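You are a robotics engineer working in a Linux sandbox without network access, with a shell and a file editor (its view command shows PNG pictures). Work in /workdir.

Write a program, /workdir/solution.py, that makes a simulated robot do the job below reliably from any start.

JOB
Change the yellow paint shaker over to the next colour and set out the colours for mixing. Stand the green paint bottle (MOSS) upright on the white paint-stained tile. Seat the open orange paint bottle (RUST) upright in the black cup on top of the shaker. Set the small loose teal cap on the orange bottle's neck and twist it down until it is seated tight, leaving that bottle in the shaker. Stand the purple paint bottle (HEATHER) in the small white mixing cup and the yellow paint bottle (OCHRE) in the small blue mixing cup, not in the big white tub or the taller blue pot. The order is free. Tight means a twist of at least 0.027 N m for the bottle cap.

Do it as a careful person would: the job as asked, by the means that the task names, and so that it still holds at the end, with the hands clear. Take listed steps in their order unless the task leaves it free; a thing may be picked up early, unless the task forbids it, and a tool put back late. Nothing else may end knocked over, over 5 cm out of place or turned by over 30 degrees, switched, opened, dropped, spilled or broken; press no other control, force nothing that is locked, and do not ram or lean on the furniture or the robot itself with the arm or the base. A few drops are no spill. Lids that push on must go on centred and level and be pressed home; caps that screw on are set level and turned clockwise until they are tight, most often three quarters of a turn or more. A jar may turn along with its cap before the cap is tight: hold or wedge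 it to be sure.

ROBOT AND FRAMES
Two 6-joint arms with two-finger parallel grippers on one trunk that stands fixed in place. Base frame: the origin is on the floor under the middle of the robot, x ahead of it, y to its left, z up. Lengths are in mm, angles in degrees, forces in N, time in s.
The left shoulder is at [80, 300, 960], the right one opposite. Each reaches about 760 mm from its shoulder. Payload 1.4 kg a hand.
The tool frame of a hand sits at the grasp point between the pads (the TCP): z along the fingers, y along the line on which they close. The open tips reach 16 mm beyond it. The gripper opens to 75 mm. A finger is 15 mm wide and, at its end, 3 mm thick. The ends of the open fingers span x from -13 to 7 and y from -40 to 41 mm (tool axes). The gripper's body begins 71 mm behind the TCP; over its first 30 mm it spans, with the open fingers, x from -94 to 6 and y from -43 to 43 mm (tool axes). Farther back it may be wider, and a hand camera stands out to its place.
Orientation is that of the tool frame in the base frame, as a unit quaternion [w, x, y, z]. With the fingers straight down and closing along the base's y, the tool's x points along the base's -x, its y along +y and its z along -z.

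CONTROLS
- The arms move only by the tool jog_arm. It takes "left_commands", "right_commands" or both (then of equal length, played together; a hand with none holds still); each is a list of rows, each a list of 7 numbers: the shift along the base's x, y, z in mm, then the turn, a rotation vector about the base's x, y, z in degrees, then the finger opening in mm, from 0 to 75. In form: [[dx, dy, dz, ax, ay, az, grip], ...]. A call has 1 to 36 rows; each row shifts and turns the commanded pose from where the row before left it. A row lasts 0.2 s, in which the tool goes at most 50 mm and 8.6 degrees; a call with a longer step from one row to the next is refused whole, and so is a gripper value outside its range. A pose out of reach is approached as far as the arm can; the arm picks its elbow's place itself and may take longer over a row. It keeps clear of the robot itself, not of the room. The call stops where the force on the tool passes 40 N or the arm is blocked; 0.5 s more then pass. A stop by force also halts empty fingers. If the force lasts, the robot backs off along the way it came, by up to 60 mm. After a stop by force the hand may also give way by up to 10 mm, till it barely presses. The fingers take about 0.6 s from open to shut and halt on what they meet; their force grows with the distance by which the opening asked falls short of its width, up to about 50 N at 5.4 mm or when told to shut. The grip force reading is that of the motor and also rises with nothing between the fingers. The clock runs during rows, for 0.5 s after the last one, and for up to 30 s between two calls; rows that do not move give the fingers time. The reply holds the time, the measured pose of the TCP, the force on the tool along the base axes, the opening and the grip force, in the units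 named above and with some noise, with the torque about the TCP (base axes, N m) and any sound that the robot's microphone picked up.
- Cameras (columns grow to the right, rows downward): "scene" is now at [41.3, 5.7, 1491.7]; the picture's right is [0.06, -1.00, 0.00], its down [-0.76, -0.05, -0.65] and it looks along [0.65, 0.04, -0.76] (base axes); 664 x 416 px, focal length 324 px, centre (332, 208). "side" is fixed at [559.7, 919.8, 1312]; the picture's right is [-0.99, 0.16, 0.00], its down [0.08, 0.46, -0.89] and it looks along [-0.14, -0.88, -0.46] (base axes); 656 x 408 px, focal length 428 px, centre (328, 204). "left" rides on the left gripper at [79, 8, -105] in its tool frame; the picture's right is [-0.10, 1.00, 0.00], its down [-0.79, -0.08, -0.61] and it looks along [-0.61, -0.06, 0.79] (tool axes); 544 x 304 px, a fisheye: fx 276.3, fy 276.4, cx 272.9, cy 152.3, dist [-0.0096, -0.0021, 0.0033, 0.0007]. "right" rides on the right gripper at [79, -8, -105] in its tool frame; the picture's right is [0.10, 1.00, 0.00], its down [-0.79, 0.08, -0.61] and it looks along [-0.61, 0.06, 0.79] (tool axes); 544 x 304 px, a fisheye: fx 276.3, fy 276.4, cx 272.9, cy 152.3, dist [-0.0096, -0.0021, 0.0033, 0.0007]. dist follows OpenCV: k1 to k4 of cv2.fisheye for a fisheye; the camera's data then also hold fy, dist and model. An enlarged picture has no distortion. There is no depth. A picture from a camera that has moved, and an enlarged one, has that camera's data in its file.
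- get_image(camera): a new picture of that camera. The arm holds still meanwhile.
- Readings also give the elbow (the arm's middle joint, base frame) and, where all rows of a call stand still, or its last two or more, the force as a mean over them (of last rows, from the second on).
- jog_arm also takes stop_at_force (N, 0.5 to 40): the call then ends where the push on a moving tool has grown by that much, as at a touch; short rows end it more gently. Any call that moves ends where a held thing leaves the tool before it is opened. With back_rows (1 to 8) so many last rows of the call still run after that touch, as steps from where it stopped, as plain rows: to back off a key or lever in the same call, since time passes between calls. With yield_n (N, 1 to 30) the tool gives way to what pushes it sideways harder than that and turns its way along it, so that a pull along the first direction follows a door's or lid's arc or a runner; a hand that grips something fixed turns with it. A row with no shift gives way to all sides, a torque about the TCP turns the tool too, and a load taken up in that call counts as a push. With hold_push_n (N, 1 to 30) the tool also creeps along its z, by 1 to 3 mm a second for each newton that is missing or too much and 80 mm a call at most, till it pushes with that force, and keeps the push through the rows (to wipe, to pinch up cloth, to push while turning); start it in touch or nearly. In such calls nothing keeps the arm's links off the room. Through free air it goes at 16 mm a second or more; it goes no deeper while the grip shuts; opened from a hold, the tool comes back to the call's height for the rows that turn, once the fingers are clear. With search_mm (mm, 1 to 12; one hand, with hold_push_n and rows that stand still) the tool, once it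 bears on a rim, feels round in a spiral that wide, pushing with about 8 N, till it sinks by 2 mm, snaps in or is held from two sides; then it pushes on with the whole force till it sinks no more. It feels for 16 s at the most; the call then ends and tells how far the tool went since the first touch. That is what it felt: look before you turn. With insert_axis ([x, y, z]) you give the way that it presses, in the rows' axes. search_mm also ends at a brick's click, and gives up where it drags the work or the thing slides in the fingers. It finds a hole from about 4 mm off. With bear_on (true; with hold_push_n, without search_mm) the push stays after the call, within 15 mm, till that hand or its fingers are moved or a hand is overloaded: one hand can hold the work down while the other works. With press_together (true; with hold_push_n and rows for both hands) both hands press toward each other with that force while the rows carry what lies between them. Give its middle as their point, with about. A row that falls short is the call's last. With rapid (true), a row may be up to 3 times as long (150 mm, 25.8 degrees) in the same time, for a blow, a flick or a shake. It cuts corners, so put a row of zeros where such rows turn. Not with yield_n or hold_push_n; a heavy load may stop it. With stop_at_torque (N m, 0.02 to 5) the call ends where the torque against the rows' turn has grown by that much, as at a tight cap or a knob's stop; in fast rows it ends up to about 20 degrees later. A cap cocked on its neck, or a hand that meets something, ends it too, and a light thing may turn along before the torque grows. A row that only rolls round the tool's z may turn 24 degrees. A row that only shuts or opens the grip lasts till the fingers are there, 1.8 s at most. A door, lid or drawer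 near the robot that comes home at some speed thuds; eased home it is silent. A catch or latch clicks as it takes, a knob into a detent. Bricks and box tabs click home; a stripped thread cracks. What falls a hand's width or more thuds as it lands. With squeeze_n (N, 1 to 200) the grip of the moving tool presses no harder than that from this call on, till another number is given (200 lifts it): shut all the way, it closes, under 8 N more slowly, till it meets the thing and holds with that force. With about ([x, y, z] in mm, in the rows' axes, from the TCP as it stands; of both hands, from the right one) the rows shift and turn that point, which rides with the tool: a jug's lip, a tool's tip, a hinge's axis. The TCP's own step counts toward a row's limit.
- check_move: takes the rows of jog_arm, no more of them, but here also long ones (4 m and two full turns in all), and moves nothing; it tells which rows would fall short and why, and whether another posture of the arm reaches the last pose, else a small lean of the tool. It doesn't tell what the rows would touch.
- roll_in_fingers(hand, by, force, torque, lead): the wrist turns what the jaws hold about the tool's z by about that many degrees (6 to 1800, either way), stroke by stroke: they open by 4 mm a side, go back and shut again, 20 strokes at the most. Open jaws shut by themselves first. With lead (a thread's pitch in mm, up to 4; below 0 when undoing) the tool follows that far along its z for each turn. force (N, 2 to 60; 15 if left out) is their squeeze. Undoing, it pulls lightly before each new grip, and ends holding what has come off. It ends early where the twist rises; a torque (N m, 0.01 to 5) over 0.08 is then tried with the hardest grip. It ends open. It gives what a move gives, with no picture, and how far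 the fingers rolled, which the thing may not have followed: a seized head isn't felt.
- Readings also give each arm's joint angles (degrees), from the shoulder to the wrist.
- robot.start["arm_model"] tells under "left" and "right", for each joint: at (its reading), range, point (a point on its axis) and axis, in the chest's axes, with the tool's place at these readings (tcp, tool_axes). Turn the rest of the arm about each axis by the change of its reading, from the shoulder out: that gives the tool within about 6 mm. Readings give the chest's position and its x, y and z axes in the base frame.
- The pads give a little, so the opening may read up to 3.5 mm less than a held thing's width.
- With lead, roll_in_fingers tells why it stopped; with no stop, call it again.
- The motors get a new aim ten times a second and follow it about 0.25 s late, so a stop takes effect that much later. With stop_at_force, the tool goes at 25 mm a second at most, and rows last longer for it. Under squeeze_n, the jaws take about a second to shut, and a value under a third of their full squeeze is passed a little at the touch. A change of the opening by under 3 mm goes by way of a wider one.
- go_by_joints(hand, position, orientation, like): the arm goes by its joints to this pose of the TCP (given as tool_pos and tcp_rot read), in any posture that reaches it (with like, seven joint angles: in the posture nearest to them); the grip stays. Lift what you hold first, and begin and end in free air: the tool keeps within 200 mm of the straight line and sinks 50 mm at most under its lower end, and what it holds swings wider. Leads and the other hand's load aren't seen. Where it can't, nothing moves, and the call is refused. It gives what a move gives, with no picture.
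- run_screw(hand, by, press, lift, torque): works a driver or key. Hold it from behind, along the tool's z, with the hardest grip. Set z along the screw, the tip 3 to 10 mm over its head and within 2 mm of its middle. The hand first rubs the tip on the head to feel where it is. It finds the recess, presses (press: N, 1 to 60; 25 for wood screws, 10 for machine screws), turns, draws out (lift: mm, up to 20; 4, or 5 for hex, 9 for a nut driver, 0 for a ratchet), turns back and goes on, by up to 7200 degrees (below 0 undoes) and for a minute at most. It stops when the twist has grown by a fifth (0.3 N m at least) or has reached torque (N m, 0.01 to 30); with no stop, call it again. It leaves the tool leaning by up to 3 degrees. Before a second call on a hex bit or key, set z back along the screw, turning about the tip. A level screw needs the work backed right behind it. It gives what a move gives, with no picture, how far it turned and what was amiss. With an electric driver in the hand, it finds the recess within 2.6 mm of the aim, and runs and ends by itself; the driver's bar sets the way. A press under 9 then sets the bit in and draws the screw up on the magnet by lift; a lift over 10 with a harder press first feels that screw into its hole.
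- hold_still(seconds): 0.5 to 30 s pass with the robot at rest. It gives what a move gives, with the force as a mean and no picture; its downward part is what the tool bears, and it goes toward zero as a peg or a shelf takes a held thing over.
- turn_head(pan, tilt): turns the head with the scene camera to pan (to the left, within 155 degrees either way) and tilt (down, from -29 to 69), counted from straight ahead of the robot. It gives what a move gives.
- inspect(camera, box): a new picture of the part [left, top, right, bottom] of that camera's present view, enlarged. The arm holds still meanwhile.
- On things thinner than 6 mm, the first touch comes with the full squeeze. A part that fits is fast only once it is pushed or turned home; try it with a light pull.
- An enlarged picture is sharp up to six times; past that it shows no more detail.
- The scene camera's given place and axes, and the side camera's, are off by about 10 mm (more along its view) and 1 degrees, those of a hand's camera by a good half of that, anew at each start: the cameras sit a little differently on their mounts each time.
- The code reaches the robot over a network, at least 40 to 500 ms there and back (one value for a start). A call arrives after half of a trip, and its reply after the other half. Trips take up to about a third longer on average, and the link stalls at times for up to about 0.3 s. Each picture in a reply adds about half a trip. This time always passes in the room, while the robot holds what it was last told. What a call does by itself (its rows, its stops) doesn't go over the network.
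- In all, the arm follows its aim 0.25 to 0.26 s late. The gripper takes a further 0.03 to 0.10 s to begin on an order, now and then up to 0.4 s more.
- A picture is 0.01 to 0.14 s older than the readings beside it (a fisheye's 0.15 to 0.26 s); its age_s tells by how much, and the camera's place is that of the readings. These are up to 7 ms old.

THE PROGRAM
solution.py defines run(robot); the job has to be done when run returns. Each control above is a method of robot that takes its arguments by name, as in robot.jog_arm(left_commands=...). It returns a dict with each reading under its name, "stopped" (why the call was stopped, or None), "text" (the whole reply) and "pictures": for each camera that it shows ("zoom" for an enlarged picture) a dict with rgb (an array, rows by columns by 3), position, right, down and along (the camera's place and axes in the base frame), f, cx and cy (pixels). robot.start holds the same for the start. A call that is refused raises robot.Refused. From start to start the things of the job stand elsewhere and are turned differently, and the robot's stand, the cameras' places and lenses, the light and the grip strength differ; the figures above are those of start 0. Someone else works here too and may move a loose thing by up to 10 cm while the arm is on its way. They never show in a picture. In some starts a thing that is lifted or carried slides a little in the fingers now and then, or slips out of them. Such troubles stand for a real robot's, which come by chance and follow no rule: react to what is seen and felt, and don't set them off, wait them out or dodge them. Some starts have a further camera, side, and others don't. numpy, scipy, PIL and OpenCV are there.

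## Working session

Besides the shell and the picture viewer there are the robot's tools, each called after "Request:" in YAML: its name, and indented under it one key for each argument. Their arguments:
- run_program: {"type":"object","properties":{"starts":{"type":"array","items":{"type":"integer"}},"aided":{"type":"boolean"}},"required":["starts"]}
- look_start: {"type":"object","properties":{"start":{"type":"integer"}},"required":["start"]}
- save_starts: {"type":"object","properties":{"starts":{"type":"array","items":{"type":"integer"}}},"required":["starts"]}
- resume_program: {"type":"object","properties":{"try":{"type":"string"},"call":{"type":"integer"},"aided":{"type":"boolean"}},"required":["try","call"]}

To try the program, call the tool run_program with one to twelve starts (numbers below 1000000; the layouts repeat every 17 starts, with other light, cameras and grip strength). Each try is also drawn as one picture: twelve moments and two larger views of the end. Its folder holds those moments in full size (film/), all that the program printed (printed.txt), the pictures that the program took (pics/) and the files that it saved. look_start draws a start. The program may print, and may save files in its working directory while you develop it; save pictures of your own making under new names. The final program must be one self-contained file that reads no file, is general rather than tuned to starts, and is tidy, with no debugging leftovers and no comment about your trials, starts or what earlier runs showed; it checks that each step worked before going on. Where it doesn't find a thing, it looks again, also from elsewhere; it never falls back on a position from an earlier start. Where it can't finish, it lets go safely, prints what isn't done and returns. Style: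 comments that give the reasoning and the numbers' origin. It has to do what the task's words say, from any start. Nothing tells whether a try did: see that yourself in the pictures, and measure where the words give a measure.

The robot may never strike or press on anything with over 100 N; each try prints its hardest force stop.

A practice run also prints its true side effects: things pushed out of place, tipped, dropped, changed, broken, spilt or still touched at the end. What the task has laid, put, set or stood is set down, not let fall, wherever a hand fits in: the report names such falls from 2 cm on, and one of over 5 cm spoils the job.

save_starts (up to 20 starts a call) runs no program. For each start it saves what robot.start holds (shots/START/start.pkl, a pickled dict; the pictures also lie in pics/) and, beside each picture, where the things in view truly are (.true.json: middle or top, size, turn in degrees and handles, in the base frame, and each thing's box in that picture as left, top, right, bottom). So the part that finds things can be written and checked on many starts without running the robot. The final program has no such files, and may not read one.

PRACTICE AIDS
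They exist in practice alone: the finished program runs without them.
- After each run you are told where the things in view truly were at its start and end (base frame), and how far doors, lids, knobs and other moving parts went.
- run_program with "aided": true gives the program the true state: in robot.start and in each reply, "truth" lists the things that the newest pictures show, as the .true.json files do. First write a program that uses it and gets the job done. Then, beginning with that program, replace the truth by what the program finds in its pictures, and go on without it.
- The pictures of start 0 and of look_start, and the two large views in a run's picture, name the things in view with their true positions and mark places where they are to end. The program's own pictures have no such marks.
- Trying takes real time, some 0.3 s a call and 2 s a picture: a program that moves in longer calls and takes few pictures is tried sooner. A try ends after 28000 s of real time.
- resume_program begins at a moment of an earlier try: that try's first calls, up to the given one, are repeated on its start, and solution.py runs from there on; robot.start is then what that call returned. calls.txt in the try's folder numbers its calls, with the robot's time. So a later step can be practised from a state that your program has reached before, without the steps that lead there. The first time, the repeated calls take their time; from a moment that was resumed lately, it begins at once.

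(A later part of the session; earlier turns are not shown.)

Request:
run_program:
  starts: [1,3,5,9,14,16]

```text
start 1: the program ran to its end; ended at 158 s after 99 calls; force stops 0; side effects: none; picture: runs/006_start1/film.png
truly, at the start (base frame, mm): paint bottle middle [520.0, 150.0, 900.0], turned -90.0 degrees; palette tile middle [436.0, 447.0, 803.0], turned 161.0 degrees; paint bottle middle [539.0, 321.0, 834.0], turned -29.0 degrees; paint shaker cup top [520.0, 150.0, 866.0], turned -90.0 degrees; paint bottle middle [480.0, -400.0, 834.0], turned -90.0 degrees; mixing cup middle [563.0, -339.0, 821.0], turned 23.0 degrees; paint bottle middle [480.0, -260.0, 834.0], turned -90.0 degrees; mixing cup middle [517.0, -118.0, 821.0], turned 35.0 degrees; bottle cap middle [480.0, -260.0, 863.0], turned -90.0 degrees; bottle cap middle [480.0, -400.0, 863.0], turned -90.0 degrees; bottle cap middle [460.0, 250.0, 811.0], turned -90.0 degrees; bottle cap middle [520.0, 150.0, 929.0], turned -90.0 degrees; shaker cup middle [520.0, 150.0, 865.0], slid to -0.0 (shut 0.0, open 4.0)
truly, at the end (base frame, mm): paint bottle middle [520.0, 150.0, 900.0], turned -90.0 degrees; palette tile middle [436.0, 447.0, 803.0], turned 161.0 degrees; paint bottle middle [539.0, 321.0, 834.0], turned -29.0 degrees; paint shaker cup top [520.0, 150.0, 866.0], turned -90.0 degrees; paint bottle middle [480.0, -400.0, 834.0], turned -90.0 degrees; mixing cup middle [563.0, -339.0, 821.0], turned 23.0 degrees; paint bottle middle [480.0, -260.0, 834.0], turned -90.0 degrees; mixing cup middle [517.0, -118.0, 821.0], turned 35.0 degrees; bottle cap middle [480.0, -400.0, 863.0], turned -90.0 degrees
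truly, parts that move: shaker cup slides from 0 (shut) to 4 (open) mm: -0 at the start, -0 to -0 on the way, -0 at the end

start 3: the program ran to its end; ended at 157 s after 99 calls; force stops 0; side effects: none; picture: runs/006_start3/film.png
truly, at the start (base frame, mm): paint bottle middle [520.0, 150.0, 900.0], turned -90.0 degrees; palette tile middle [479.0, 389.0, 803.0], turned -90.0 degrees; paint bottle middle [555.0, 286.0, 834.0], turned 98.0 degrees; paint shaker cup top [520.0, 150.0, 866.0], turned -90.0 degrees; paint bottle middle [480.0, -400.0, 834.0], turned -90.0 degrees; mixing cup middle [581.0, -397.0, 821.0], turned -69.0 degrees; paint bottle middle [480.0, -260.0, 834.0], turned -90.0 degrees; mixing cup middle [720.0, -229.0, 821.0], turned -42.0 degrees; bottle cap middle [480.0, -260.0, 863.0], turned -90.0 degrees; bottle cap middle [460.0, 250.0, 811.0], turned -90.0 degrees; bottle cap middle [480.0, -400.0, 863.0], turned -90.0 degrees; shaker cup middle [520.0, 150.0, 865.0], slid to -0.0 (shut 0.0, open 4.0); bottle cap middle [520.0, 150.0, 929.0], turned -90.0 degrees; paint shaker middle [520.0, 150.0, 828.0], turned -90.0 degrees; left-hand brick wing wall middle [695.0, 376.0, 806.0], turned -87.0 degrees; right-hand brick wing wall middle [690.0, 446.0, 806.0], turned -93.0 degrees
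truly, at the end (base frame, mm): paint bottle middle [520.0, 150.0, 900.0], turned -90.0 degrees; palette tile middle [479.0, 389.0, 803.0], turned -90.0 degrees; paint bottle middle [555.0, 286.0, 834.0], turned 98.0 degrees; paint shaker cup top [520.0, 150.0, 866.0], turned -90.0 degrees; paint bottle middle [480.0, -400.0, 834.0], turned -90.0 degrees; mixing cup middle [581.0, -397.0, 821.0], turned -69.0 degrees; paint bottle middle [480.0, -260.0, 834.0], turned -90.0 degrees; mixing cup middle [720.0, -229.0, 821.0], turned -42.0 degrees; bottle cap middle [480.0, -400.0, 863.0], turned -90.0 degrees
truly, parts that move: shaker cup slides from 0 (shut) to 4 (open) mm: -0 at the start, -0 to -0 on the way, -0 at the end

start 5: the program ran to its end; ended at 155 s after 96 calls; force stops 0; side effects: none; picture: runs/006_start5/film.png
truly, at the start (base frame, mm): paint bottle middle [520.0, 200.0, 900.0], turned -90.0 degrees; palette tile middle [531.0, 476.0, 803.0], turned -162.0 degrees; paint bottle middle [582.0, 313.0, 834.0], turned -118.0 degrees; paint shaker cup top [520.0, 200.0, 866.0], turned -90.0 degrees; paint bottle middle [480.0, -350.0, 834.0], turned -90.0 degrees; mixing cup middle [701.0, -294.0, 821.0], turned -134.0 degrees; paint bottle middle [480.0, -210.0, 834.0], turned -90.0 degrees; mixing cup middle [607.0, -288.0, 821.0], turned 36.0 degrees; bottle cap middle [480.0, -350.0, 863.0], turned -90.0 degrees; bottle cap middle [480.0, -210.0, 863.0], turned -90.0 degrees; bottle cap middle [460.0, 300.0, 811.0], turned -90.0 degrees; bottle cap middle [520.0, 200.0, 929.0], turned -90.0 degrees; shaker cup middle [520.0, 200.0, 865.0], slid to -0.0 (shut 0.0, open 4.0); paint shaker middle [520.0, 200.0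, 828.0], turned -90.0 degrees
truly, at the end (base frame, mm): paint bottle middle [520.0, 200.0, 900.0], turned -90.0 degrees; palette tile middle [531.0, 476.0, 803.0], turned -162.0 degrees; paint bottle middle [582.0, 313.0, 834.0], turned -118.0 degrees; paint shaker cup top [520.0, 200.0, 866.0], turned -90.0 degrees; paint bottle middle [480.0, -350.0, 834.0], turned -90.0 degrees; mixing cup middle [701.0, -294.0, 821.0], turned -134.0 degrees; paint bottle middle [480.0, -210.0, 834.0], turned -90.0 degrees; mixing cup middle [607.0, -288.0, 821.0], turned 36.0 degrees
truly, parts that move: shaker cup slides from 0 (shut) to 4 (open) mm: -0 at the start, -0 to -0 on the way, -0 at the end

start 9: the program ran to its end; ended at 145 s after 87 calls; force stops 0; side effects: none; picture: runs/006_start9/film.png
truly, at the start (base frame, mm): paint bottle middle [520.0, 200.0, 900.0], turned -90.0 degrees; palette tile middle [477.0, 501.0, 803.0], turned -24.0 degrees; paint bottle middle [545.0, 284.0, 834.0], turned 160.0 degrees; paint shaker cup top [520.0, 200.0, 866.0], turned -90.0 degrees; paint bottle middle [480.0, -350.0, 834.0], turned -90.0 degrees; mixing cup middle [471.0, -272.0, 821.0], turned -163.0 degrees; paint bottle middle [480.0, -210.0, 834.0], turned -90.0 degrees; mixing cup middle [586.0, -45.0, 821.0], turned 17.0 degrees; bottle cap middle [480.0, -350.0, 863.0], turned -90.0 degrees; bottle cap middle [480.0, -210.0, 863.0], turned -90.0 degrees; bottle cap middle [460.0, 300.0, 811.0], turned -90.0 degrees; bottle cap middle [520.0, 200.0, 929.0], turned -90.0 degrees; top bench drawer unit drawer middle [643.0, -80.0, 623.0], slid to 0.0 (shut 0.0, open 475.0); shaker cup middle [520.0, 200.0, 865.0], slid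 to -0.0 (shut 0.0, open 4.0); paint shaker middle [520.0, 200.0, 828.0], turned -90.0 degrees
truly, at the end (base frame, mm): paint bottle middle [520.0, 200.0, 900.0], turned -90.0 degrees; palette tile middle [477.0, 501.0, 803.0], turned -24.0 degrees; paint bottle middle [545.0, 284.0, 834.0], turned 160.0 degrees; paint shaker cup top [520.0, 200.0, 866.0], turned -90.0 degrees; paint bottle middle [480.0, -350.0, 834.0], turned -90.0 degrees; mixing cup middle [471.0, -272.0, 821.0], turned -163.0 degrees; paint bottle middle [480.0, -210.0, 834.0], turned -90.0 degrees; mixing cup middle [586.0, -45.0, 821.0], turned 17.0 degrees; bottle cap middle [480.0, -350.0, 863.0], turned -90.0 degrees
truly, parts that move: top bench drawer unit drawer slides from 0 (shut) to 475 (open) mm: 0 at the start, 0 to 0 on the way, 0 at the end; shaker cup slides from 0 (shut) to 4 (open) mm: -0 at the start, -0 to -0 on the way, -0 at the end

start 14: the program ran to its end; ended at 156 s after 96 calls; force stops 0; side effects: none; picture: runs/006_start14/film.png
truly, at the start (base frame, mm): paint bottle middle [520.0, 150.0, 900.0], turned -90.0 degrees; palette tile middle [517.0, 366.0, 803.0], turned 120.0 degrees; paint bottle middle [569.0, 254.0, 834.0], turned 133.0 degrees; paint shaker cup top [520.0, 150.0, 866.0], turned -90.0 degrees; paint bottle middle [480.0, -400.0, 834.0], turned -90.0 degrees; mixing cup middle [591.0, -466.0, 821.0], turned -94.0 degrees; paint bottle middle [480.0, -260.0, 834.0], turned -90.0 degrees; mixing cup middle [564.0, -138.0, 821.0], turned 95.0 degrees; bottle cap middle [480.0, -260.0, 863.0], turned -90.0 degrees; bottle cap middle [460.0, 250.0, 811.0], turned -90.0 degrees; bottle cap middle [520.0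, 150.0, 929.0], turned -90.0 degrees; bottle cap middle [480.0, -400.0, 863.0], turned -90.0 degrees; shaker cup middle [520.0, 150.0, 865.0], slid to -0.0 (shut 0.0, open 4.0); paint shaker middle [520.0, 150.0, 828.0], turned -90.0 degrees
truly, at the end (base frame, mm): paint bottle middle [520.0, 150.0, 900.0], turned -90.0 degrees; palette tile middle [517.0, 366.0, 803.0], turned 120.0 degrees; paint bottle middle [569.0, 254.0, 834.0], turned 133.0 degrees; paint shaker cup top [520.0, 150.0, 866.0], turned -90.0 degrees; paint bottle middle [480.0, -400.0, 834.0], turned -90.0 degrees; mixing cup middle [591.0, -466.0, 821.0], turned -94.0 degrees; paint bottle middle [480.0, -260.0, 834.0], turned -90.0 degrees; mixing cup middle [564.0, -138.0, 821.0], turned 95.0 degrees; bottle cap middle [480.0, -400.0, 863.0], turned -90.0 degrees
truly, parts that move: shaker cup slides from 0 (shut) to 4 (open) mm: -0 at the start, -0 to -0 on the way, -0 at the end

start 16: the program ran to its end; ended at 160 s after 100 calls; force stops 0; side effects: none; picture: runs/006_start16/film.png
truly, at the start (base frame, mm): paint bottle middle [470.0, 200.0, 900.0], turned -90.0 degrees; palette tile middle [421.0, 466.0, 803.0], turned -148.0 degrees; paint bottle middle [526.0, 318.0, 834.0], turned 21.0 degrees; paint shaker cup top [470.0, 200.0, 866.0], turned -90.0 degrees; paint bottle middle [430.0, -350.0, 834.0], turned -90.0 degrees; mixing cup middle [503.0, -343.0, 821.0], turned 69.0 degrees; paint bottle middle [430.0, -210.0, 834.0], turned -90.0 degrees; mixing cup middle [587.0, -293.0, 821.0], turned 20.0 degrees; bottle cap middle [430.0, -210.0, 863.0], turned -90.0 degrees; bottle cap middle [410.0, 300.0, 811.0], turned -90.0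 degrees; bottle cap middle [430.0, -350.0, 863.0], turned -90.0 degrees; bottle cap middle [470.0, 200.0, 929.0], turned -90.0 degrees; shaker cup middle [470.0, 200.0, 865.0], slid to -0.0 (shut 0.0, open 4.0); paint shaker middle [470.0, 200.0, 828.0], turned -90.0 degrees
truly, at the end (base frame, mm): paint bottle middle [470.0, 200.0, 900.0], turned -90.0 degrees; palette tile middle [421.0, 466.0, 803.0], turned -148.0 degrees; paint bottle middle [526.0, 318.0, 834.0], turned 21.0 degrees; paint shaker cup top [470.0, 200.0, 866.0], turned -90.0 degrees; paint bottle middle [430.0, -350.0, 834.0], turned -90.0 degrees; mixing cup middle [503.0, -343.0, 821.0], turned 69.0 degrees; paint bottle middle [430.0, -210.0, 834.0], turned -90.0 degrees; mixing cup middle [587.0, -293.0, 821.0], turned 20.0 degrees; bottle cap middle [430.0, -350.0, 863.0], turned -90.0 degrees
truly, parts that move: shaker cup slides from 0 (shut) to 4 (open) mm: -0 at the start, -0 to -0 on the way, -0 at the end
```

```bash
cd /workdir; cat runs/006_start1/notes.txt; grep -h 'head\|failed\|Error' runs/006_start*/notes.txt
```

```text
[30 48s] calibration shots left 8
[47 83s] calibration shots right 8
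[47 83s] calibrated left [-1.37 -0.35 2.95 0.09 -1.08 -2.18 10.12 4.81 -4.45 -0.25 -0.3 -0.01 2.28 -1.89 0.45 0.26 -0.99 0.03]
[47 83s] calibrated right [ 1.66 0.29 1.43 -2.82 1.49 0.42 -9.34 4.93 2. 0.46 -0.15 -0.12 -2.25 1.71 0.15 -0.02 -1.14 0.04]
[47 83s] head [-7.89 0.08 -8. -0.37 -0.82 -0.63] rms 0.84 tips [ 0. -0. -0. -0. 0. -0. -0. -0.]
[48 88s] miss [-0.4 -0.57 -0.97]
[48 88s] settled True [-0.4 -0.57 -0.97]
[49 88s] reg left [1.26 0.19 1.99] [1.26 0.19 1.99]
[50 92s] miss [ 2.07 -0.62 0.08]
[51 93s] settled True [-0.2 0.56 0.44]
[52 93s] reg left [-1.25 -0.14 -2.04] [ 0.58 0.74 -0.03]
[53 95s] miss [0.41 0.81 2.03]
[54 96s] settled True [0.61 0.26 0.9 ]
[55 96s] reg left [ 1.38 -2.06 0.07] [ 2.36 -0.83 0.04]
[56 99s] miss [ 0.66 0.19 -1.01]
[56 99s] settled True [ 0.66 0.19 -1.01]
[57 99s] reg left [ 1.01 -3.33 1.62] [ 4.48 -2.86 1.69]
[58 102s] miss [-0.48 0.21 -1.19]
[58 102s] settled True [-0.48 0.21 -1.19]
[59 102s] reg left [-3.45 1.81 -1.29] [ 1.03 -1.05 0.4 ]
[60 106s] miss [0.59 1.61 1.69]
[64 109s] settled True [ 0.42 0.3 -0.47]
[65 109s] reg left [1.28 1.44 1.18] [ 2.33 -1.03 1.57]
[67 119s] miss [ 1.52 -0.04 -2.55]
[70 121s] settled True [-0.16 -0. -0.82]
[71 121s] reg right [0.96 1.18 0.86] [ 0.96 -0.04 0.86]
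[72 125s] miss [-4.02 -1.89 -3.43]
[78 130s] settled True [-0.18 0.06 0.75]
[79 130s] reg right [-1.28 0.35 -0.81] [ 0.36 -0.53 0.06]
[80 133s] miss [0.34 0.8 0.73]
[81 134s] settled True [0.49 0.57 0.67]
[82 134s] reg right [0.28 1.45 0.39] [1.11 0.36 0.46]
[83 137s] miss [ 0.19 0.15 -0.65]
[83 137s] settled True [ 0.19 0.15 -0.65]
[84 137s] reg right [1.11 1.74 1.1 ] [2.64 1.6 1.57]
[85 140s] miss [-0.16 -1.4 -1.42]
[93 147s] settled True [ 0.04 -0.06 0.1 ]
[94 147s] reg right [-2.28 -1.33 -1.16] [ 0.59 -0. 0.42]
[95 151s] miss [-0.11 -3.29 3.36]
[97 153s] settled True [-0.3 -0.67 0.37]
[98 153s] reg right [ 0.69 -0.04 0.5 ] [ 1.28 -0.02 0.92]
[47 83s] head [-7.89 0.08 -8. -0.37 -0.82 -0.63] rms 0.84 tips [ 0. -0. -0. -0. 0. -0. -0. -0.]
[47 83s] head [ 6.47 16.69 -4.1 0.39 -0.55 -0.24] rms 0.81 tips [ 0. -0. -0. -0. 0. -0. -0. -0.]
[64 106s] reg failed left
[91 143s] reg failed right
[95 150s] reg failed right
[47 83s] head [-2.81 1.16 6.8 0.31 0.8 1.14] rms 0.83 tips [ 0. -0. -0. -0. 0. -0. -0. -0.]
[60 102s] reg failed left
[92 145s] reg failed right
[51 85s] head [-2.69 0.57 22.48 0.15 -0.56 -1.31] rms 0.81 tips [ 0. -0. -0. -0. 0. -0. -0. -0.]
[47 82s] head [-3.19 -4.15 7.92 0.04 -0.39 -0.43] rms 0.94 tips [ 0. -0. -0. -0. 0. -0. -0. -0.]
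[68 110s] reg failed left
[88 140s] reg failed right
[95 150s] reg failed right
[45 80s] head [-6.37 -8.64 9.1 -0.99 0.04 1.08] rms 0.83 tips [ 0. -0. -0. -0. 0. -0. -0. -0.]
[65 104s] reg failed left
[81 132s] reg failed right
[86 139s] reg failed right
```

```bash
cd /workdir && ls -la . src exp runs | head -100 && cat src/a_geometry.py src/b_pictures.py
```

```text
.:
total 96
drwxr-xr-x 11 agent agent  4096 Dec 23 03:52 .
drwxr-xr-x 22 root  root   4096 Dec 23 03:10 ..
drwxr-xr-x  2 agent agent  4096 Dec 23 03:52 __pycache__
-rwxr-xr-x  1 agent agent   181 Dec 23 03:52 build.sh
drwxr-xr-x  2 agent agent  4096 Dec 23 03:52 exp
-rw-r--r--  1 agent agent   753 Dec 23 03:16 mont.py
drwxr-xr-x  2 agent agent  4096 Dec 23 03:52 old
drwxr-xr-x  2 agent agent  4096 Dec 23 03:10 pics
-rw-r--r--  1 agent agent  1229 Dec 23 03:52 replay.py
drwxr-xr-x 17 agent agent  4096 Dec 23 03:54 runs
drwxr-xr-x 22 agent agent  4096 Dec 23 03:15 shots
-rw-r--r--  1 agent agent 35275 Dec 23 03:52 solution.py
drwxr-xr-x  2 agent agent  4096 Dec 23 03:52 src
drwxr-xr-x  3 agent agent  4096 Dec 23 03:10 start0
-rw-r--r--  1 agent agent   751 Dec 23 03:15 truth.py
drwxr-xr-x  2 agent agent  4096 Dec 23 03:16 v

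exp:
total 12
drwxr-xr-x  2 agent agent 4096 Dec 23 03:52 .
drwxr-xr-x 11 agent agent 4096 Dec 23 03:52 ..
-rw-r--r--  1 agent agent  605 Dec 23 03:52 e1.py

runs:
total 68
drwxr-xr-x 17 agent agent 4096 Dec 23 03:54 .
drwxr-xr-x 11 agent agent 4096 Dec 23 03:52 ..
drwxr-xr-x  4 agent agent 4096 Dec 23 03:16 002_start0
drwxr-xr-x  4 agent agent 4096 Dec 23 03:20 003_start0
drwxr-xr-x  4 agent agent 4096 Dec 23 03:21 003_start15
drwxr-xr-x  4 agent agent 4096 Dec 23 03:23 003_start4
drwxr-xr-x  4 agent agent 4096 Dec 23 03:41 004_start0
drwxr-xr-x  4 agent agent 4096 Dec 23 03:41 004_start15
drwxr-xr-x  4 agent agent 4096 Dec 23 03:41 004_start4
drwxr-xr-x  4 agent agent 4096 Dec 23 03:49 005_start0
drwxr-xr-x  4 agent agent 4096 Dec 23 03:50 005_start4
drwxr-xr-x  4 agent agent 4096 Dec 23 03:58 006_start1
drwxr-xr-x  4 agent agent 4096 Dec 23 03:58 006_start14
drwxr-xr-x  4 agent agent 4096 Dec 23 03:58 006_start16
drwxr-xr-x  4 agent agent 4096 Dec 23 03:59 006_start3
drwxr-xr-x  4 agent agent 4096 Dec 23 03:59 006_start5
drwxr-xr-x  4 agent agent 4096 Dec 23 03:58 006_start9

src:
total 48
drwxr-xr-x  2 agent agent  4096 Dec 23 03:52 .
drwxr-xr-x 11 agent agent  4096 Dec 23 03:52 ..
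-rw-r--r--  1 agent agent  2767 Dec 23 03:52 a_geometry.py
-rw-r--r--  1 agent agent  7228 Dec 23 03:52 b_pictures.py
-rw-r--r--  1 agent agent 12036 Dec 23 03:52 d_arm.py
-rw-r--r--  1 agent agent  1525 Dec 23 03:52 dev.py
-rw-r--r--  1 agent agent 11114 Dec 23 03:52 e_rig.py
"""Change the paint shaker over to RUST and set the other colours out for mixing.

Units are mm, degrees, N and s. A pose is a 4 x 4 matrix in the base frame.
"""
from functools import cached_property

import cv2
import numpy as np
from scipy.ndimage import gaussian_filter1d, map_coordinates
from scipy.spatial.transform import Rotation

# The bench top is the level from which all heights are counted. The calibration
# moves cameras and arms to agree with it, so the figure is only a first guess.
BENCH = 800.0
UP = np.array([0.0, 0.0, 1.0])


class Setback(Exception):
    """A step did not work; the job takes a fresh look and tries again."""


# ---------------------------------------------------------------- geometry

def turn(vector):
    return Rotation.from_rotvec(vector, degrees=True).as_matrix()


def turn_vector(matrix):
    return Rotation.from_matrix(matrix).as_rotvec(degrees=True)


def unit(v):
    return v / np.linalg.norm(v, axis=-1, keepdims=True)


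def make_pose(position, rotation=np.eye(3)):
    position = np.asarray(position, float)
    pose = np.zeros(np.broadcast_shapes(position.shape[:-1], rotation.shape[:-2]) + (4, 4))
    pose[..., :3, :3], pose[..., :3, 3], pose[..., 3, 3] = rotation, position, 1
    return pose


def nudge(six):
    """The pose for a small shift and turn."""
    return make_pose(six[:3], turn(six[3:6]))


def shifted(pose, by):
    return make_pose(by) @ pose


def turned_about(pose, point, vector):
    return make_pose(point, turn(vector)) @ make_pose(-np.asarray(point)) @ pose


def transform(pose, points):
    return np.asarray(points) @ pose[:3, :3].T + pose[:3, 3]


def hand_axes(yaw, pitch):
    """Tool axes with level jaws: the fingers lean by pitch from straight down, toward yaw."""
    return turn([0, 0, yaw]) @ turn([0, -pitch, 0]) @ np.diag([-1.0, 1.0, -1.0])


def tilt_of(pose):
    return np.degrees(np.arccos(np.clip(pose[2, 2], -1, 1)))


def solve(residuals, spread, rounds=4, outlier=2.5):
    """Robust Gauss-Newton for parameters that are a priori 0 +- spread.

    The residuals come in standard deviations; those beyond `outlier` lose
    their weight. Returns the parameters and their standard deviations.
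    """
    spread = np.asarray(spread, float)
    y, eye = np.zeros(len(spread)), np.eye(len(spread))
    for k in range(rounds):
        r = residuals(y * spread)
        jacobian = np.array([residuals((y + 1e-4 * e) * spread) - r for e in eye]).T / 1e-4
        scale = max(outlier, 3 * np.median(np.abs(r))) if k < rounds - 1 else outlier
        weighted = jacobian.T / (1 + (r / scale) ** 2)
        normal = weighted @ jacobian + eye
        y -= np.linalg.solve(normal, weighted @ r + y)
    return y * spread, np.sqrt(np.diag(np.linalg.inv(normal))) * spread


# ---------------------------------------------------------------- pictures

def told_pose(picture):
    axes = np.array([picture["right"], picture["down"], picture["along"]]).T
    return make_pose(picture["position"], Rotation.from_matrix(axes).as_matrix())


class View:
    """An enlarged, hence undistorted, picture with the best known pose of its camera."""

    def __init__(self, picture, camera):
        self.camera, self.rgb, self.f = camera, picture["rgb"], picture["f"]
        self.centre = np.array([picture["cx"], picture["cy"]]) - 0.5
        self.pose = self.told = told_pose(picture)
        self.gain = np.ones(3)
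        self.hands = []

    @property
    def eye(self):
        return self.pose[:3, 3]

    def project(self, points):
        local = (np.asarray(points) - self.eye) @ self.pose[:3, :3]
        return self.centre + self.f * local[..., :2] / np.maximum(local[..., 2:], 1.0)

    def rays(self, pixels):
        """Directions in the camera's own axes."""
        flat = (np.asarray(pixels, float) - self.centre) / self.f
        return np.concatenate([flat, np.ones_like(flat[..., :1])], -1)

    def hit(self, pixels, height):
        return meet_level(self.pose, self.rays(pixels), height)

    def contains(self, pixels, border=1):
        size = np.array(self.rgb.shape[1::-1])
        return ((pixels >= border) & (pixels <= size - 1 - border)).all(-1)


def meet_level(camera, rays, height):
    """Where rays, given in a camera's axes, meet a level plane."""
    rays = rays @ camera[:3, :3].T
    return camera[:3, 3] + rays * ((height - camera[2, 3]) / rays[..., 2])[..., None]


class GrainMap:
    """The bench's wood grain and the cutting mat's grid, seen from above at 1 mm a pixel.

    A hand camera's picture laid over this map tells where the hand truly is,
    which the motors' readings do only to a centimetre and several degrees.
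    """

    CORNER, SIZE = np.array([200, -700]), (800, 1450)
    MAT_THICKNESS = 2.0  # from the mat's parallax against the wood

    def __init__(self, views):
        cells = np.moveaxis(np.indices(self.SIZE), 0, -1) + self.CORNER
        self.points = np.dstack([cells, np.full(self.SIZE, BENCH)])
        self.camera = views[0].pose
        self.grain = np.zeros(self.SIZE, np.float32)
        self.wood, self.mat = np.zeros((2, *self.SIZE), bool)
        for view in views:
            seen, *layers = self.from_above(view)
            for mine, new in zip((self.grain, self.wood, self.mat), layers):
                mine[seen] = new[seen]

    def from_above(self, view):
        pixels = view.project(self.points).astype(np.float32)
        rgb = cv2.remap(cv2.GaussianBlur(view.rgb, (0, 0), 0.6), pixels, None, cv2.INTER_LINEAR)
        # A band-pass of the log brightness, scaled to equal contrast, ignores shadows.
        grain = np.log(rgb.sum(2, dtype=np.float32) + 20)
        grain = cv2.GaussianBlur(grain, (0, 0), 0.8) - cv2.GaussianBlur(grain, (0, 0), 3.5)
        grain /= np.sqrt(cv2.GaussianBlur(grain * grain, (0, 0), 5) + 2e-5)
        hue, saturation, value = cv2.split(cv2.cvtColor(cv2.blur(rgb, (3, 3)), cv2.COLOR_RGB2HSV))
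        wood = (hue > 5) & (hue < 24) & (saturation > 45) & (saturation < 165) & (value > 65)
        mat = (hue > 150) & (hue < 176) & (saturation > 100) & (value > 80)
        return view.contains(pixels, 7), grain, wood, mat

    def match(self, view, reach, half, count):
        """Seek about `count` patches of the view in the map, up to `reach` mm off.

        Returns for each its ray in the view, its true place and a 2 x 2 weight:
        grain fixes a patch far better across its lines than along them.
        """
        seen, grain, wood, mat = self.from_above(view)
        pixel_length = ((self.points - view.eye) ** 2).sum(2) / (view.eye[2] - BENCH) / view.f
        usable = seen & (wood | mat) & (self.wood | self.mat) & (pixel_length < 3)
        usable = cv2.blur(usable.astype(np.float32), (2 * half + 1,) * 2) > 0.97
        wide = half + reach
        usable[:wide] = usable[-wide:] = usable[:, :wide] = usable[:, -wide:] = False
        stride = max(6, int(np.sqrt(usable.sum() / count)))
        cells, found, weights = [], [], []
        for i, j in np.argwhere(usable[::stride, ::stride]) * stride:
            score = cv2.matchTemplate(self.grain[i - wide:i + wide + 1, j - wide:j + wide + 1],
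                                      grain[i - half:i + half + 1, j - half:j + half + 1],
                                      cv2.TM_CCOEFF_NORMED)
            a, b = np.unravel_index(score.argmax(), score.shape)
            if score[a, b] < 0.35 or min(a, b) == 0 or max(a, b) == 2 * reach:
                continue
            s = score[a - 1:a + 2, b - 1:b + 2].astype(float)
            skew = (s[0, 2] + s[2, 0] - s[0, 0] - s[2, 2]) / 4
            bend = np.array([[2 * s[1, 1] - s[0, 1] - s[2, 1], skew],
                             [skew, 2 * s[1, 1] - s[1, 0] - s[1, 2]]])
            if np.linalg.det(bend) < 1e-5:
                continue
            peak = np.linalg.solve(bend, [(s[2, 1] - s[0, 1]) / 2, (s[1, 2] - s[1, 0]) / 2])
            cell = (i + a - reach, j + b - reach)
            cells.append(self.points[i, j])
            found.append([*(self.CORNER + cell + peak), BENCH, self.mat[cell]])
            # 0.15 is the scatter that is left when a picture's pose is fitted freely.
            weights.append(np.linalg.cholesky(bend / (1.03 - s[1, 1])).T / 0.15)
        if len(found) < 15:
            return None
        found = np.array(found)
        map_rays = transform(np.linalg.inv(self.camera), found[:, :3])
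        places = meet_level(self.camera, map_rays, BENCH + self.MAT_THICKNESS * found[:, 3])
        return view.rays(view.project(cells)), places, np.array(weights)

    def register(self, view, pivot, spread, reaches):
        """Correct the view's pose, which may be off by `spread` (mm, degrees) about `pivot`.

        Returns the matches that agree, or None, with the pose as it was.
        """
        first = view.pose

        def camera(x):
            return shifted(turned_about(first, pivot, x[3:]), x[:3])

        for reach in reaches:
            matches = self.match(view, reach, 18 if reach > 5 else 12, 150)
            if matches is None:
                break
            if reach > 10:  # a wide search also finds look-alikes of a patch
                guess = meet_level(view.pose, matches[0], BENCH)[:, :2]
                _, agree = cv2.findHomography(guess, matches[1][:, :2].copy(), cv2.RANSAC, 3.0)
                if agree is None or agree.sum() < 15:
                    break
                matches = [m[agree.ravel() > 0] for m in matches]
            x, _ = solve(lambda x: grain_misfit(camera(x), *matches).ravel(), np.repeat(spread, 3), 6)
            view.pose = camera(x)
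        else:
            agree = np.abs(grain_misfit(view.pose, *matches)).max(1) < 3
            if agree.sum() >= 20 and agree.mean() > 0.6:
                return [m[agree] for m in matches]
        view.pose = first
        return None


def grain_misfit(camera, rays, places, weights):
    miss = meet_level(camera, rays, places[:, 2]) - places
    return np.einsum("nij,nj->ni", weights, miss[:, :2])
```

```bash
cd /workdir && cat src/d_arm.py
```

```text
# ---------------------------------------------------------------- arms

class Arm:
    """One arm: its kinematics as read and as they truly are, and its motion."""

    JOINTS = [0, 1, 3, 4, 5, 6]  # the readings' third joint is a dummy
    # Measured by laying hand pictures over the grain map: the gears' play to
    # either side, and the wrist's sag when the hand sticks out level.
    PLAY = np.array([0.15, 0.04, 0.01, 0.02, 0.05, 0.03])
    WRIST_SAG = 0.9
    # Measured by moving single joints: how far each comes to rest behind its aim.
    TRAIL = np.array([0.22, 0.68, 0.30, 0.25, 0.30, 0.25])
    # How far joint zeros, the camera's mount and the shoulder's mount may be off.
    ERROR_SPREAD = np.r_[[2.0] * 6, [4.0] * 3, [0.5] * 3, 1.5, 1.5, 3.0, 0.3, 1.0, 0.3]

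    def __init__(self, rig, side):
        self.rig, self.side = rig, side
        self.outward = 1 if side == "left" else -1
        start = rig.robot.start
        model = start["arm_model"][side]
        at, self.limits, points, axes = (np.array(model[k], float)[self.JOINTS]
                                         for k in ("at", "range", "point", "axis"))
        # The links, each in its own axes; with all of them level the tool points down.
        points = np.vstack([points, model["tcp"]]) + start["chest position"]
        points[4] = points[5] = points[5] + axes[5] * ((points[4] - points[5]) @ axes[5])
        self.shoulder = points[0]
        self.links = [r.T @ (b - a) for r, a, b in zip(self.link_axes(at), points, points[1:])]
        self.mount = np.linalg.inv(self.read_pose(at)) @ told_pose(start["pictures"][side])
        self.error = np.zeros(len(self.ERROR_SPREAD))
        self.slack, self.drift = np.zeros(6), np.zeros(3)
        self.angles = at
        self.note(start)
        self.aim, self.opening = self.angles.copy(), 75.0
        self.load = self.grasp = None  # the thing held, and its pose in the tool frame

    # -- kinematics

    def link_axes(self, q):
        def about(axis, angle):
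            return turn(np.multiply.outer(angle, np.eye(3)[axis]))

        q = np.moveaxis(np.asarray(q), -1, 0)
        swing = about(2, -self.outward * q[0])
        wrist = swing @ about(1, q[1] + q[2] + q[3] - 180)
        lean = wrist @ about(0, self.outward * (q[4] - 90))
        return [swing, swing @ about(1, q[1]), swing @ about(1, q[1] + q[2] - 90), wrist, lean,
                lean @ about(2, self.outward * q[5]) @ hand_axes(0, 0)]

    def link_poses(self, q):
        """Each link's axes at its far end; the last is the tool."""
        place, poses = self.shoulder, []
        for axes, link in zip(self.link_axes(q), self.links):
            place = place + axes @ link
            poses.append(make_pose(place, axes))
        return poses

    def read_pose(self, q):
        """The tool pose that the robot would report at these joint angles."""
        return self.link_poses(q)[-1]

    def read_angles(self, pose):
        """The inverse of read_pose with the elbow up; NaN out of reach."""
        axes = pose[..., :3, :3]
        wrist = pose[..., :3, 3] - axes @ self.links[5] - self.shoulder
        swing = np.degrees(np.arctan2(wrist[..., 1], wrist[..., 0]))
        m = turn(np.multiply.outer(-swing, UP)) @ axes @ hand_axes(0, 0)
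        pitch = np.arctan2(m[..., 0, 2], m[..., 2, 2])
        lean, roll = -np.arcsin(m[..., 1, 2]), np.arctan2(m[..., 1, 0], m[..., 1, 1])
        # In the arm's plane a vector is z + i x, so that a joint multiplies by exp(i angle).
        base, upper, fore, short = (link[2] + 1j * link[0] for link in self.links[:4])
        span = wrist[..., 2] + 1j * np.hypot(wrist[..., 0], wrist[..., 1]) - base - short * np.exp(1j * pitch)
        cosine = (abs(span) ** 2 - abs(upper) ** 2 - abs(fore) ** 2) / (2 * abs(upper * fore))
        elbow = np.arccos(np.where(abs(cosine) <= 1, cosine, np.nan)) - np.angle(fore / upper)
        with np.errstate(invalid="ignore"):
            lift = np.angle(span / (upper + fore * np.exp(1j * elbow)))
        lift, elbow, pitch, lean, roll = np.degrees([lift, elbow, pitch, lean, roll])
        return np.stack([-self.outward * swing, lift, elbow + 90, pitch - lift - elbow + 90,
                         self.outward * lean + 90, self.outward * roll], -1)

    def sag(self, q):
        """The two wrist joints give under the hand's weight."""
        sag = np.zeros_like(q)
        pitch, lean = np.radians(180 - q[..., 1:4].sum(-1)), np.radians(q[..., 4] - 90)
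        sag[..., 3] = self.WRIST_SAG * np.sin(pitch)
        sag[..., 4] = -0.5 * self.WRIST_SAG * np.sin(lean) * np.cos(pitch)
        return sag

    def stand(self, error):
        return make_pose(self.shoulder) @ nudge(error[12:]) @ make_pose(-self.shoulder)

    def modelled_pose(self, q, error):
        return self.stand(error) @ self.read_pose(q + error[:6] + self.sag(q))

    def camera_mount(self, error):
        return shifted(turned_about(self.mount, self.mount[:3, 3], error[9:12]), error[6:9])

    @property
    def pose(self):
        """Where the tool truly is."""
        return shifted(self.modelled_pose(self.angles + self.slack, self.error), self.drift)

    def angles_for(self, pose):
        """The joint angles, play aside, that truly bring the tool to a pose."""
        pose = np.linalg.inv(self.stand(self.error)) @ shifted(pose, -self.drift)
        q = self.read_angles(pose) - self.error[:6]
        return q - self.sag(q - self.sag(q))

    def leeway(self, q):
        """Degrees to the nearest joint limit; a straight elbow counts as one."""
        straight = 90 - np.degrees(np.arctan2(self.links[2][0], self.links[2][2]))
        room = np.minimum(q - self.limits[:, 0], self.limits[:, 1] - q).min(-1)
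        return np.nan_to_num(np.minimum(room, (q[..., 2] - straight - 12) / 1.5), nan=-99)

    # -- motion

    def note(self, reply):
        """Take in new readings. The angles come in tenths of a degree, too coarse
        at arm's length, so they are trimmed to agree with the tool's position."""
        q = np.array(reply[self.side + "_joint angles"], float)[self.JOINTS]
        miss = reply[self.side + "_tool_pos"] - self.read_pose(q)[:3, 3]
        self.pass_through(q + np.linalg.pinv(self.jacobian(q)[:3], 0.03) @ miss)
        self.gap = reply[self.side + "_finger_gap"]
        self.force = np.array(reply[self.side + "_force"])

    def pass_through(self, q):
        """A link follows its motor only once the gear's play is taken up."""
        self.slack = np.clip(self.slack - (q - self.angles), -self.PLAY, self.PLAY)
        self.angles = q

    def jacobian(self, q):
        """The tool's shift and turn for a degree of each joint."""
        here, moved = self.read_pose(q), self.read_pose(q + 0.01 * np.eye(6))
        return np.c_[moved[:, :3, 3] - here[:3, 3], turn_vector(moved[:, :3, :3] @ here[:3, :3].T)].T / 0.01

    def send(self, aims, **options):
        """Play a list of joint aims, one to a row."""
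        for k in range(0, len(aims), 36):
            poses = self.read_pose(np.vstack([self.aim, aims[k:k + 36]]))
            turns = turn_vector(poses[1:, :3, :3] @ poses[:-1, :3, :3].transpose(0, 2, 1))
            rows = np.c_[np.diff(poses[:, :3, 3], axis=0), turns, np.full(len(turns), self.opening)]
            reply = self.rig.call("jog_arm", **{self.side + "_commands": rows.tolist()}, **options)
            self.aim = np.array(aims[k:k + 36][-1])
            short = np.linalg.norm(poses[-1, :3, 3] - reply[self.side + "_tool_pos"])
            if reply["stopped"] or short > 16:  # friction alone leaves up to a centimetre
                self.aim = self.angles.copy()
                raise Setback(f"the {self.side} arm stopped: {reply['stopped'] or 'it fell short'}")
        return reply

    def rows_along(self, path, step):
        """Cut a path through joint angles into rows of `step` mm, slower at both ends."""
        path = np.array(path)
        fine = np.vstack([np.linspace(a, b, 20, endpoint=False) for a, b in zip(path, path[1:])] + [path[-1]])
        poses = self.read_pose(fine)
        shifts = np.linalg.norm(np.diff(poses[:, :3, 3], axis=0), axis=1)
        turns = np.linalg.norm(turn_vector(poses[1:, :3, :3] @ poses[:-1, :3, :3].transpose(0, 2, 1)), axis=1)
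        rows = np.r_[0, np.cumsum(np.maximum(shifts / step, turns / 6.5) + 1e-9)]
        speed = np.ones(int(np.ceil(rows[-1])) + 2)
        speed[0], speed[-2:] = 0.5, (0.7, 0.3)
        marks = np.cumsum(speed) / speed.sum() * rows[-1]
        return np.array([np.interp(marks, rows, joint) for joint in fine.T]).T

    def follow(self, path, step=30.0):
        """Go through a list of joint angles, each joint aimed ahead by what it trails."""
        start = self.angles + self.slack
        rows = self.rows_along([start, *path], step)
        lead = np.clip((self.aim - self.angles) / self.TRAIL, -1, 1)
        slack, aims = self.slack, []
        for row, move in zip(rows, np.diff(np.vstack([start, rows]), axis=0)):
            lead = np.clip(lead + move / 0.1, -1, 1)
            slack = np.clip(slack - move / 0.1 * self.PLAY, -self.PLAY, self.PLAY)
            aims.append(row - slack + lead * self.TRAIL)
        for row in rows[:-3]:
            self.pass_through(row)
        self.send(aims)

    def line_to(self, goal, start=None):
        """Joint angles along the straight line to a pose."""
        start = self.pose if start is None else start
        shift = goal[:3, 3] - start[:3, 3]
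        swing = turn_vector(goal[:3, :3] @ start[:3, :3].T)
        count = 2 + int(max(np.linalg.norm(shift) / 12, np.linalg.norm(swing) / 6))
        part = np.linspace(0, 1, count)[1:, None]
        return self.angles_for(make_pose(start[:3, 3] + part * shift, turn(part * swing) @ start[:3, :3]))

    def glide(self, goal, step=10.0):
        path = self.line_to(goal)
        if self.leeway(path).min() < 0.5:
            raise Setback(f"the {self.side} arm cannot reach along that line")
        self.follow(path, step)

    def settle(self, goal, within=(0.8, 1.2), tries=10):
        """Trim the tool's place until it is `within` (sideways, in height) of the goal.

        The joints stick and then jump by 0.1 to 0.4 degrees, so only those that have
        something to gain are moved, and one that stays stuck is urged more each time.
        """
        urge = np.zeros(6)
        for k in range(tries + 1):
            pose = self.pose
            miss = np.r_[goal[:3, 3] - pose[:3, 3], turn_vector(goal[:3, :3] @ pose[:3, :3].T)]
            if np.hypot(*miss[:2]) < within[0] and abs(miss[2]) < within[1] and np.abs(miss[3:]).max() < 1.2:
                return True
            if k == tries:
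                return False
            weight = 1 / np.array([within[0], within[0], within[1], 0.9, 0.9, 0.9])
            move = fewest_joints(self.jacobian(self.angles) * weight[:, None], miss * weight)
            way, before = np.sign(move), self.angles
            urge = np.where(urge * way > 0, urge, 0)
            slack = np.where(way == 0, self.slack, -way * self.PLAY)
            aim = before + move + self.slack - slack + 0.75 * way * self.TRAIL + urge
            self.send([np.where(way == 0, before + 0.5 * (self.aim - before), aim)])
            urge = np.where(np.abs(self.angles - before) < 0.4 * np.abs(move), urge + 0.12 * way, urge)

    def set_jaws(self, opening, squeeze=200):
        self.opening = opening
        self.send([self.aim] * 2, squeeze_n=squeeze)


def fewest_joints(jacobian, miss):
    """The joint moves that best remove a miss, when each joint moved adds its own scatter."""
    best, best_cost = None, np.inf
    for choice in range(1, 64):
        used = (choice >> np.arange(6)) % 2 == 1
        part = jacobian[:, used]
        move = np.zeros(6)
        move[used] = np.linalg.solve(part.T @ part + 0.05 * np.eye(used.sum()), part.T @ miss)
        cost = ((jacobian @ move - miss) ** 2).sum() + ((0.1 * part) ** 2).sum()
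        if cost < best_cost:
            best, best_cost = move, cost
    return best
```

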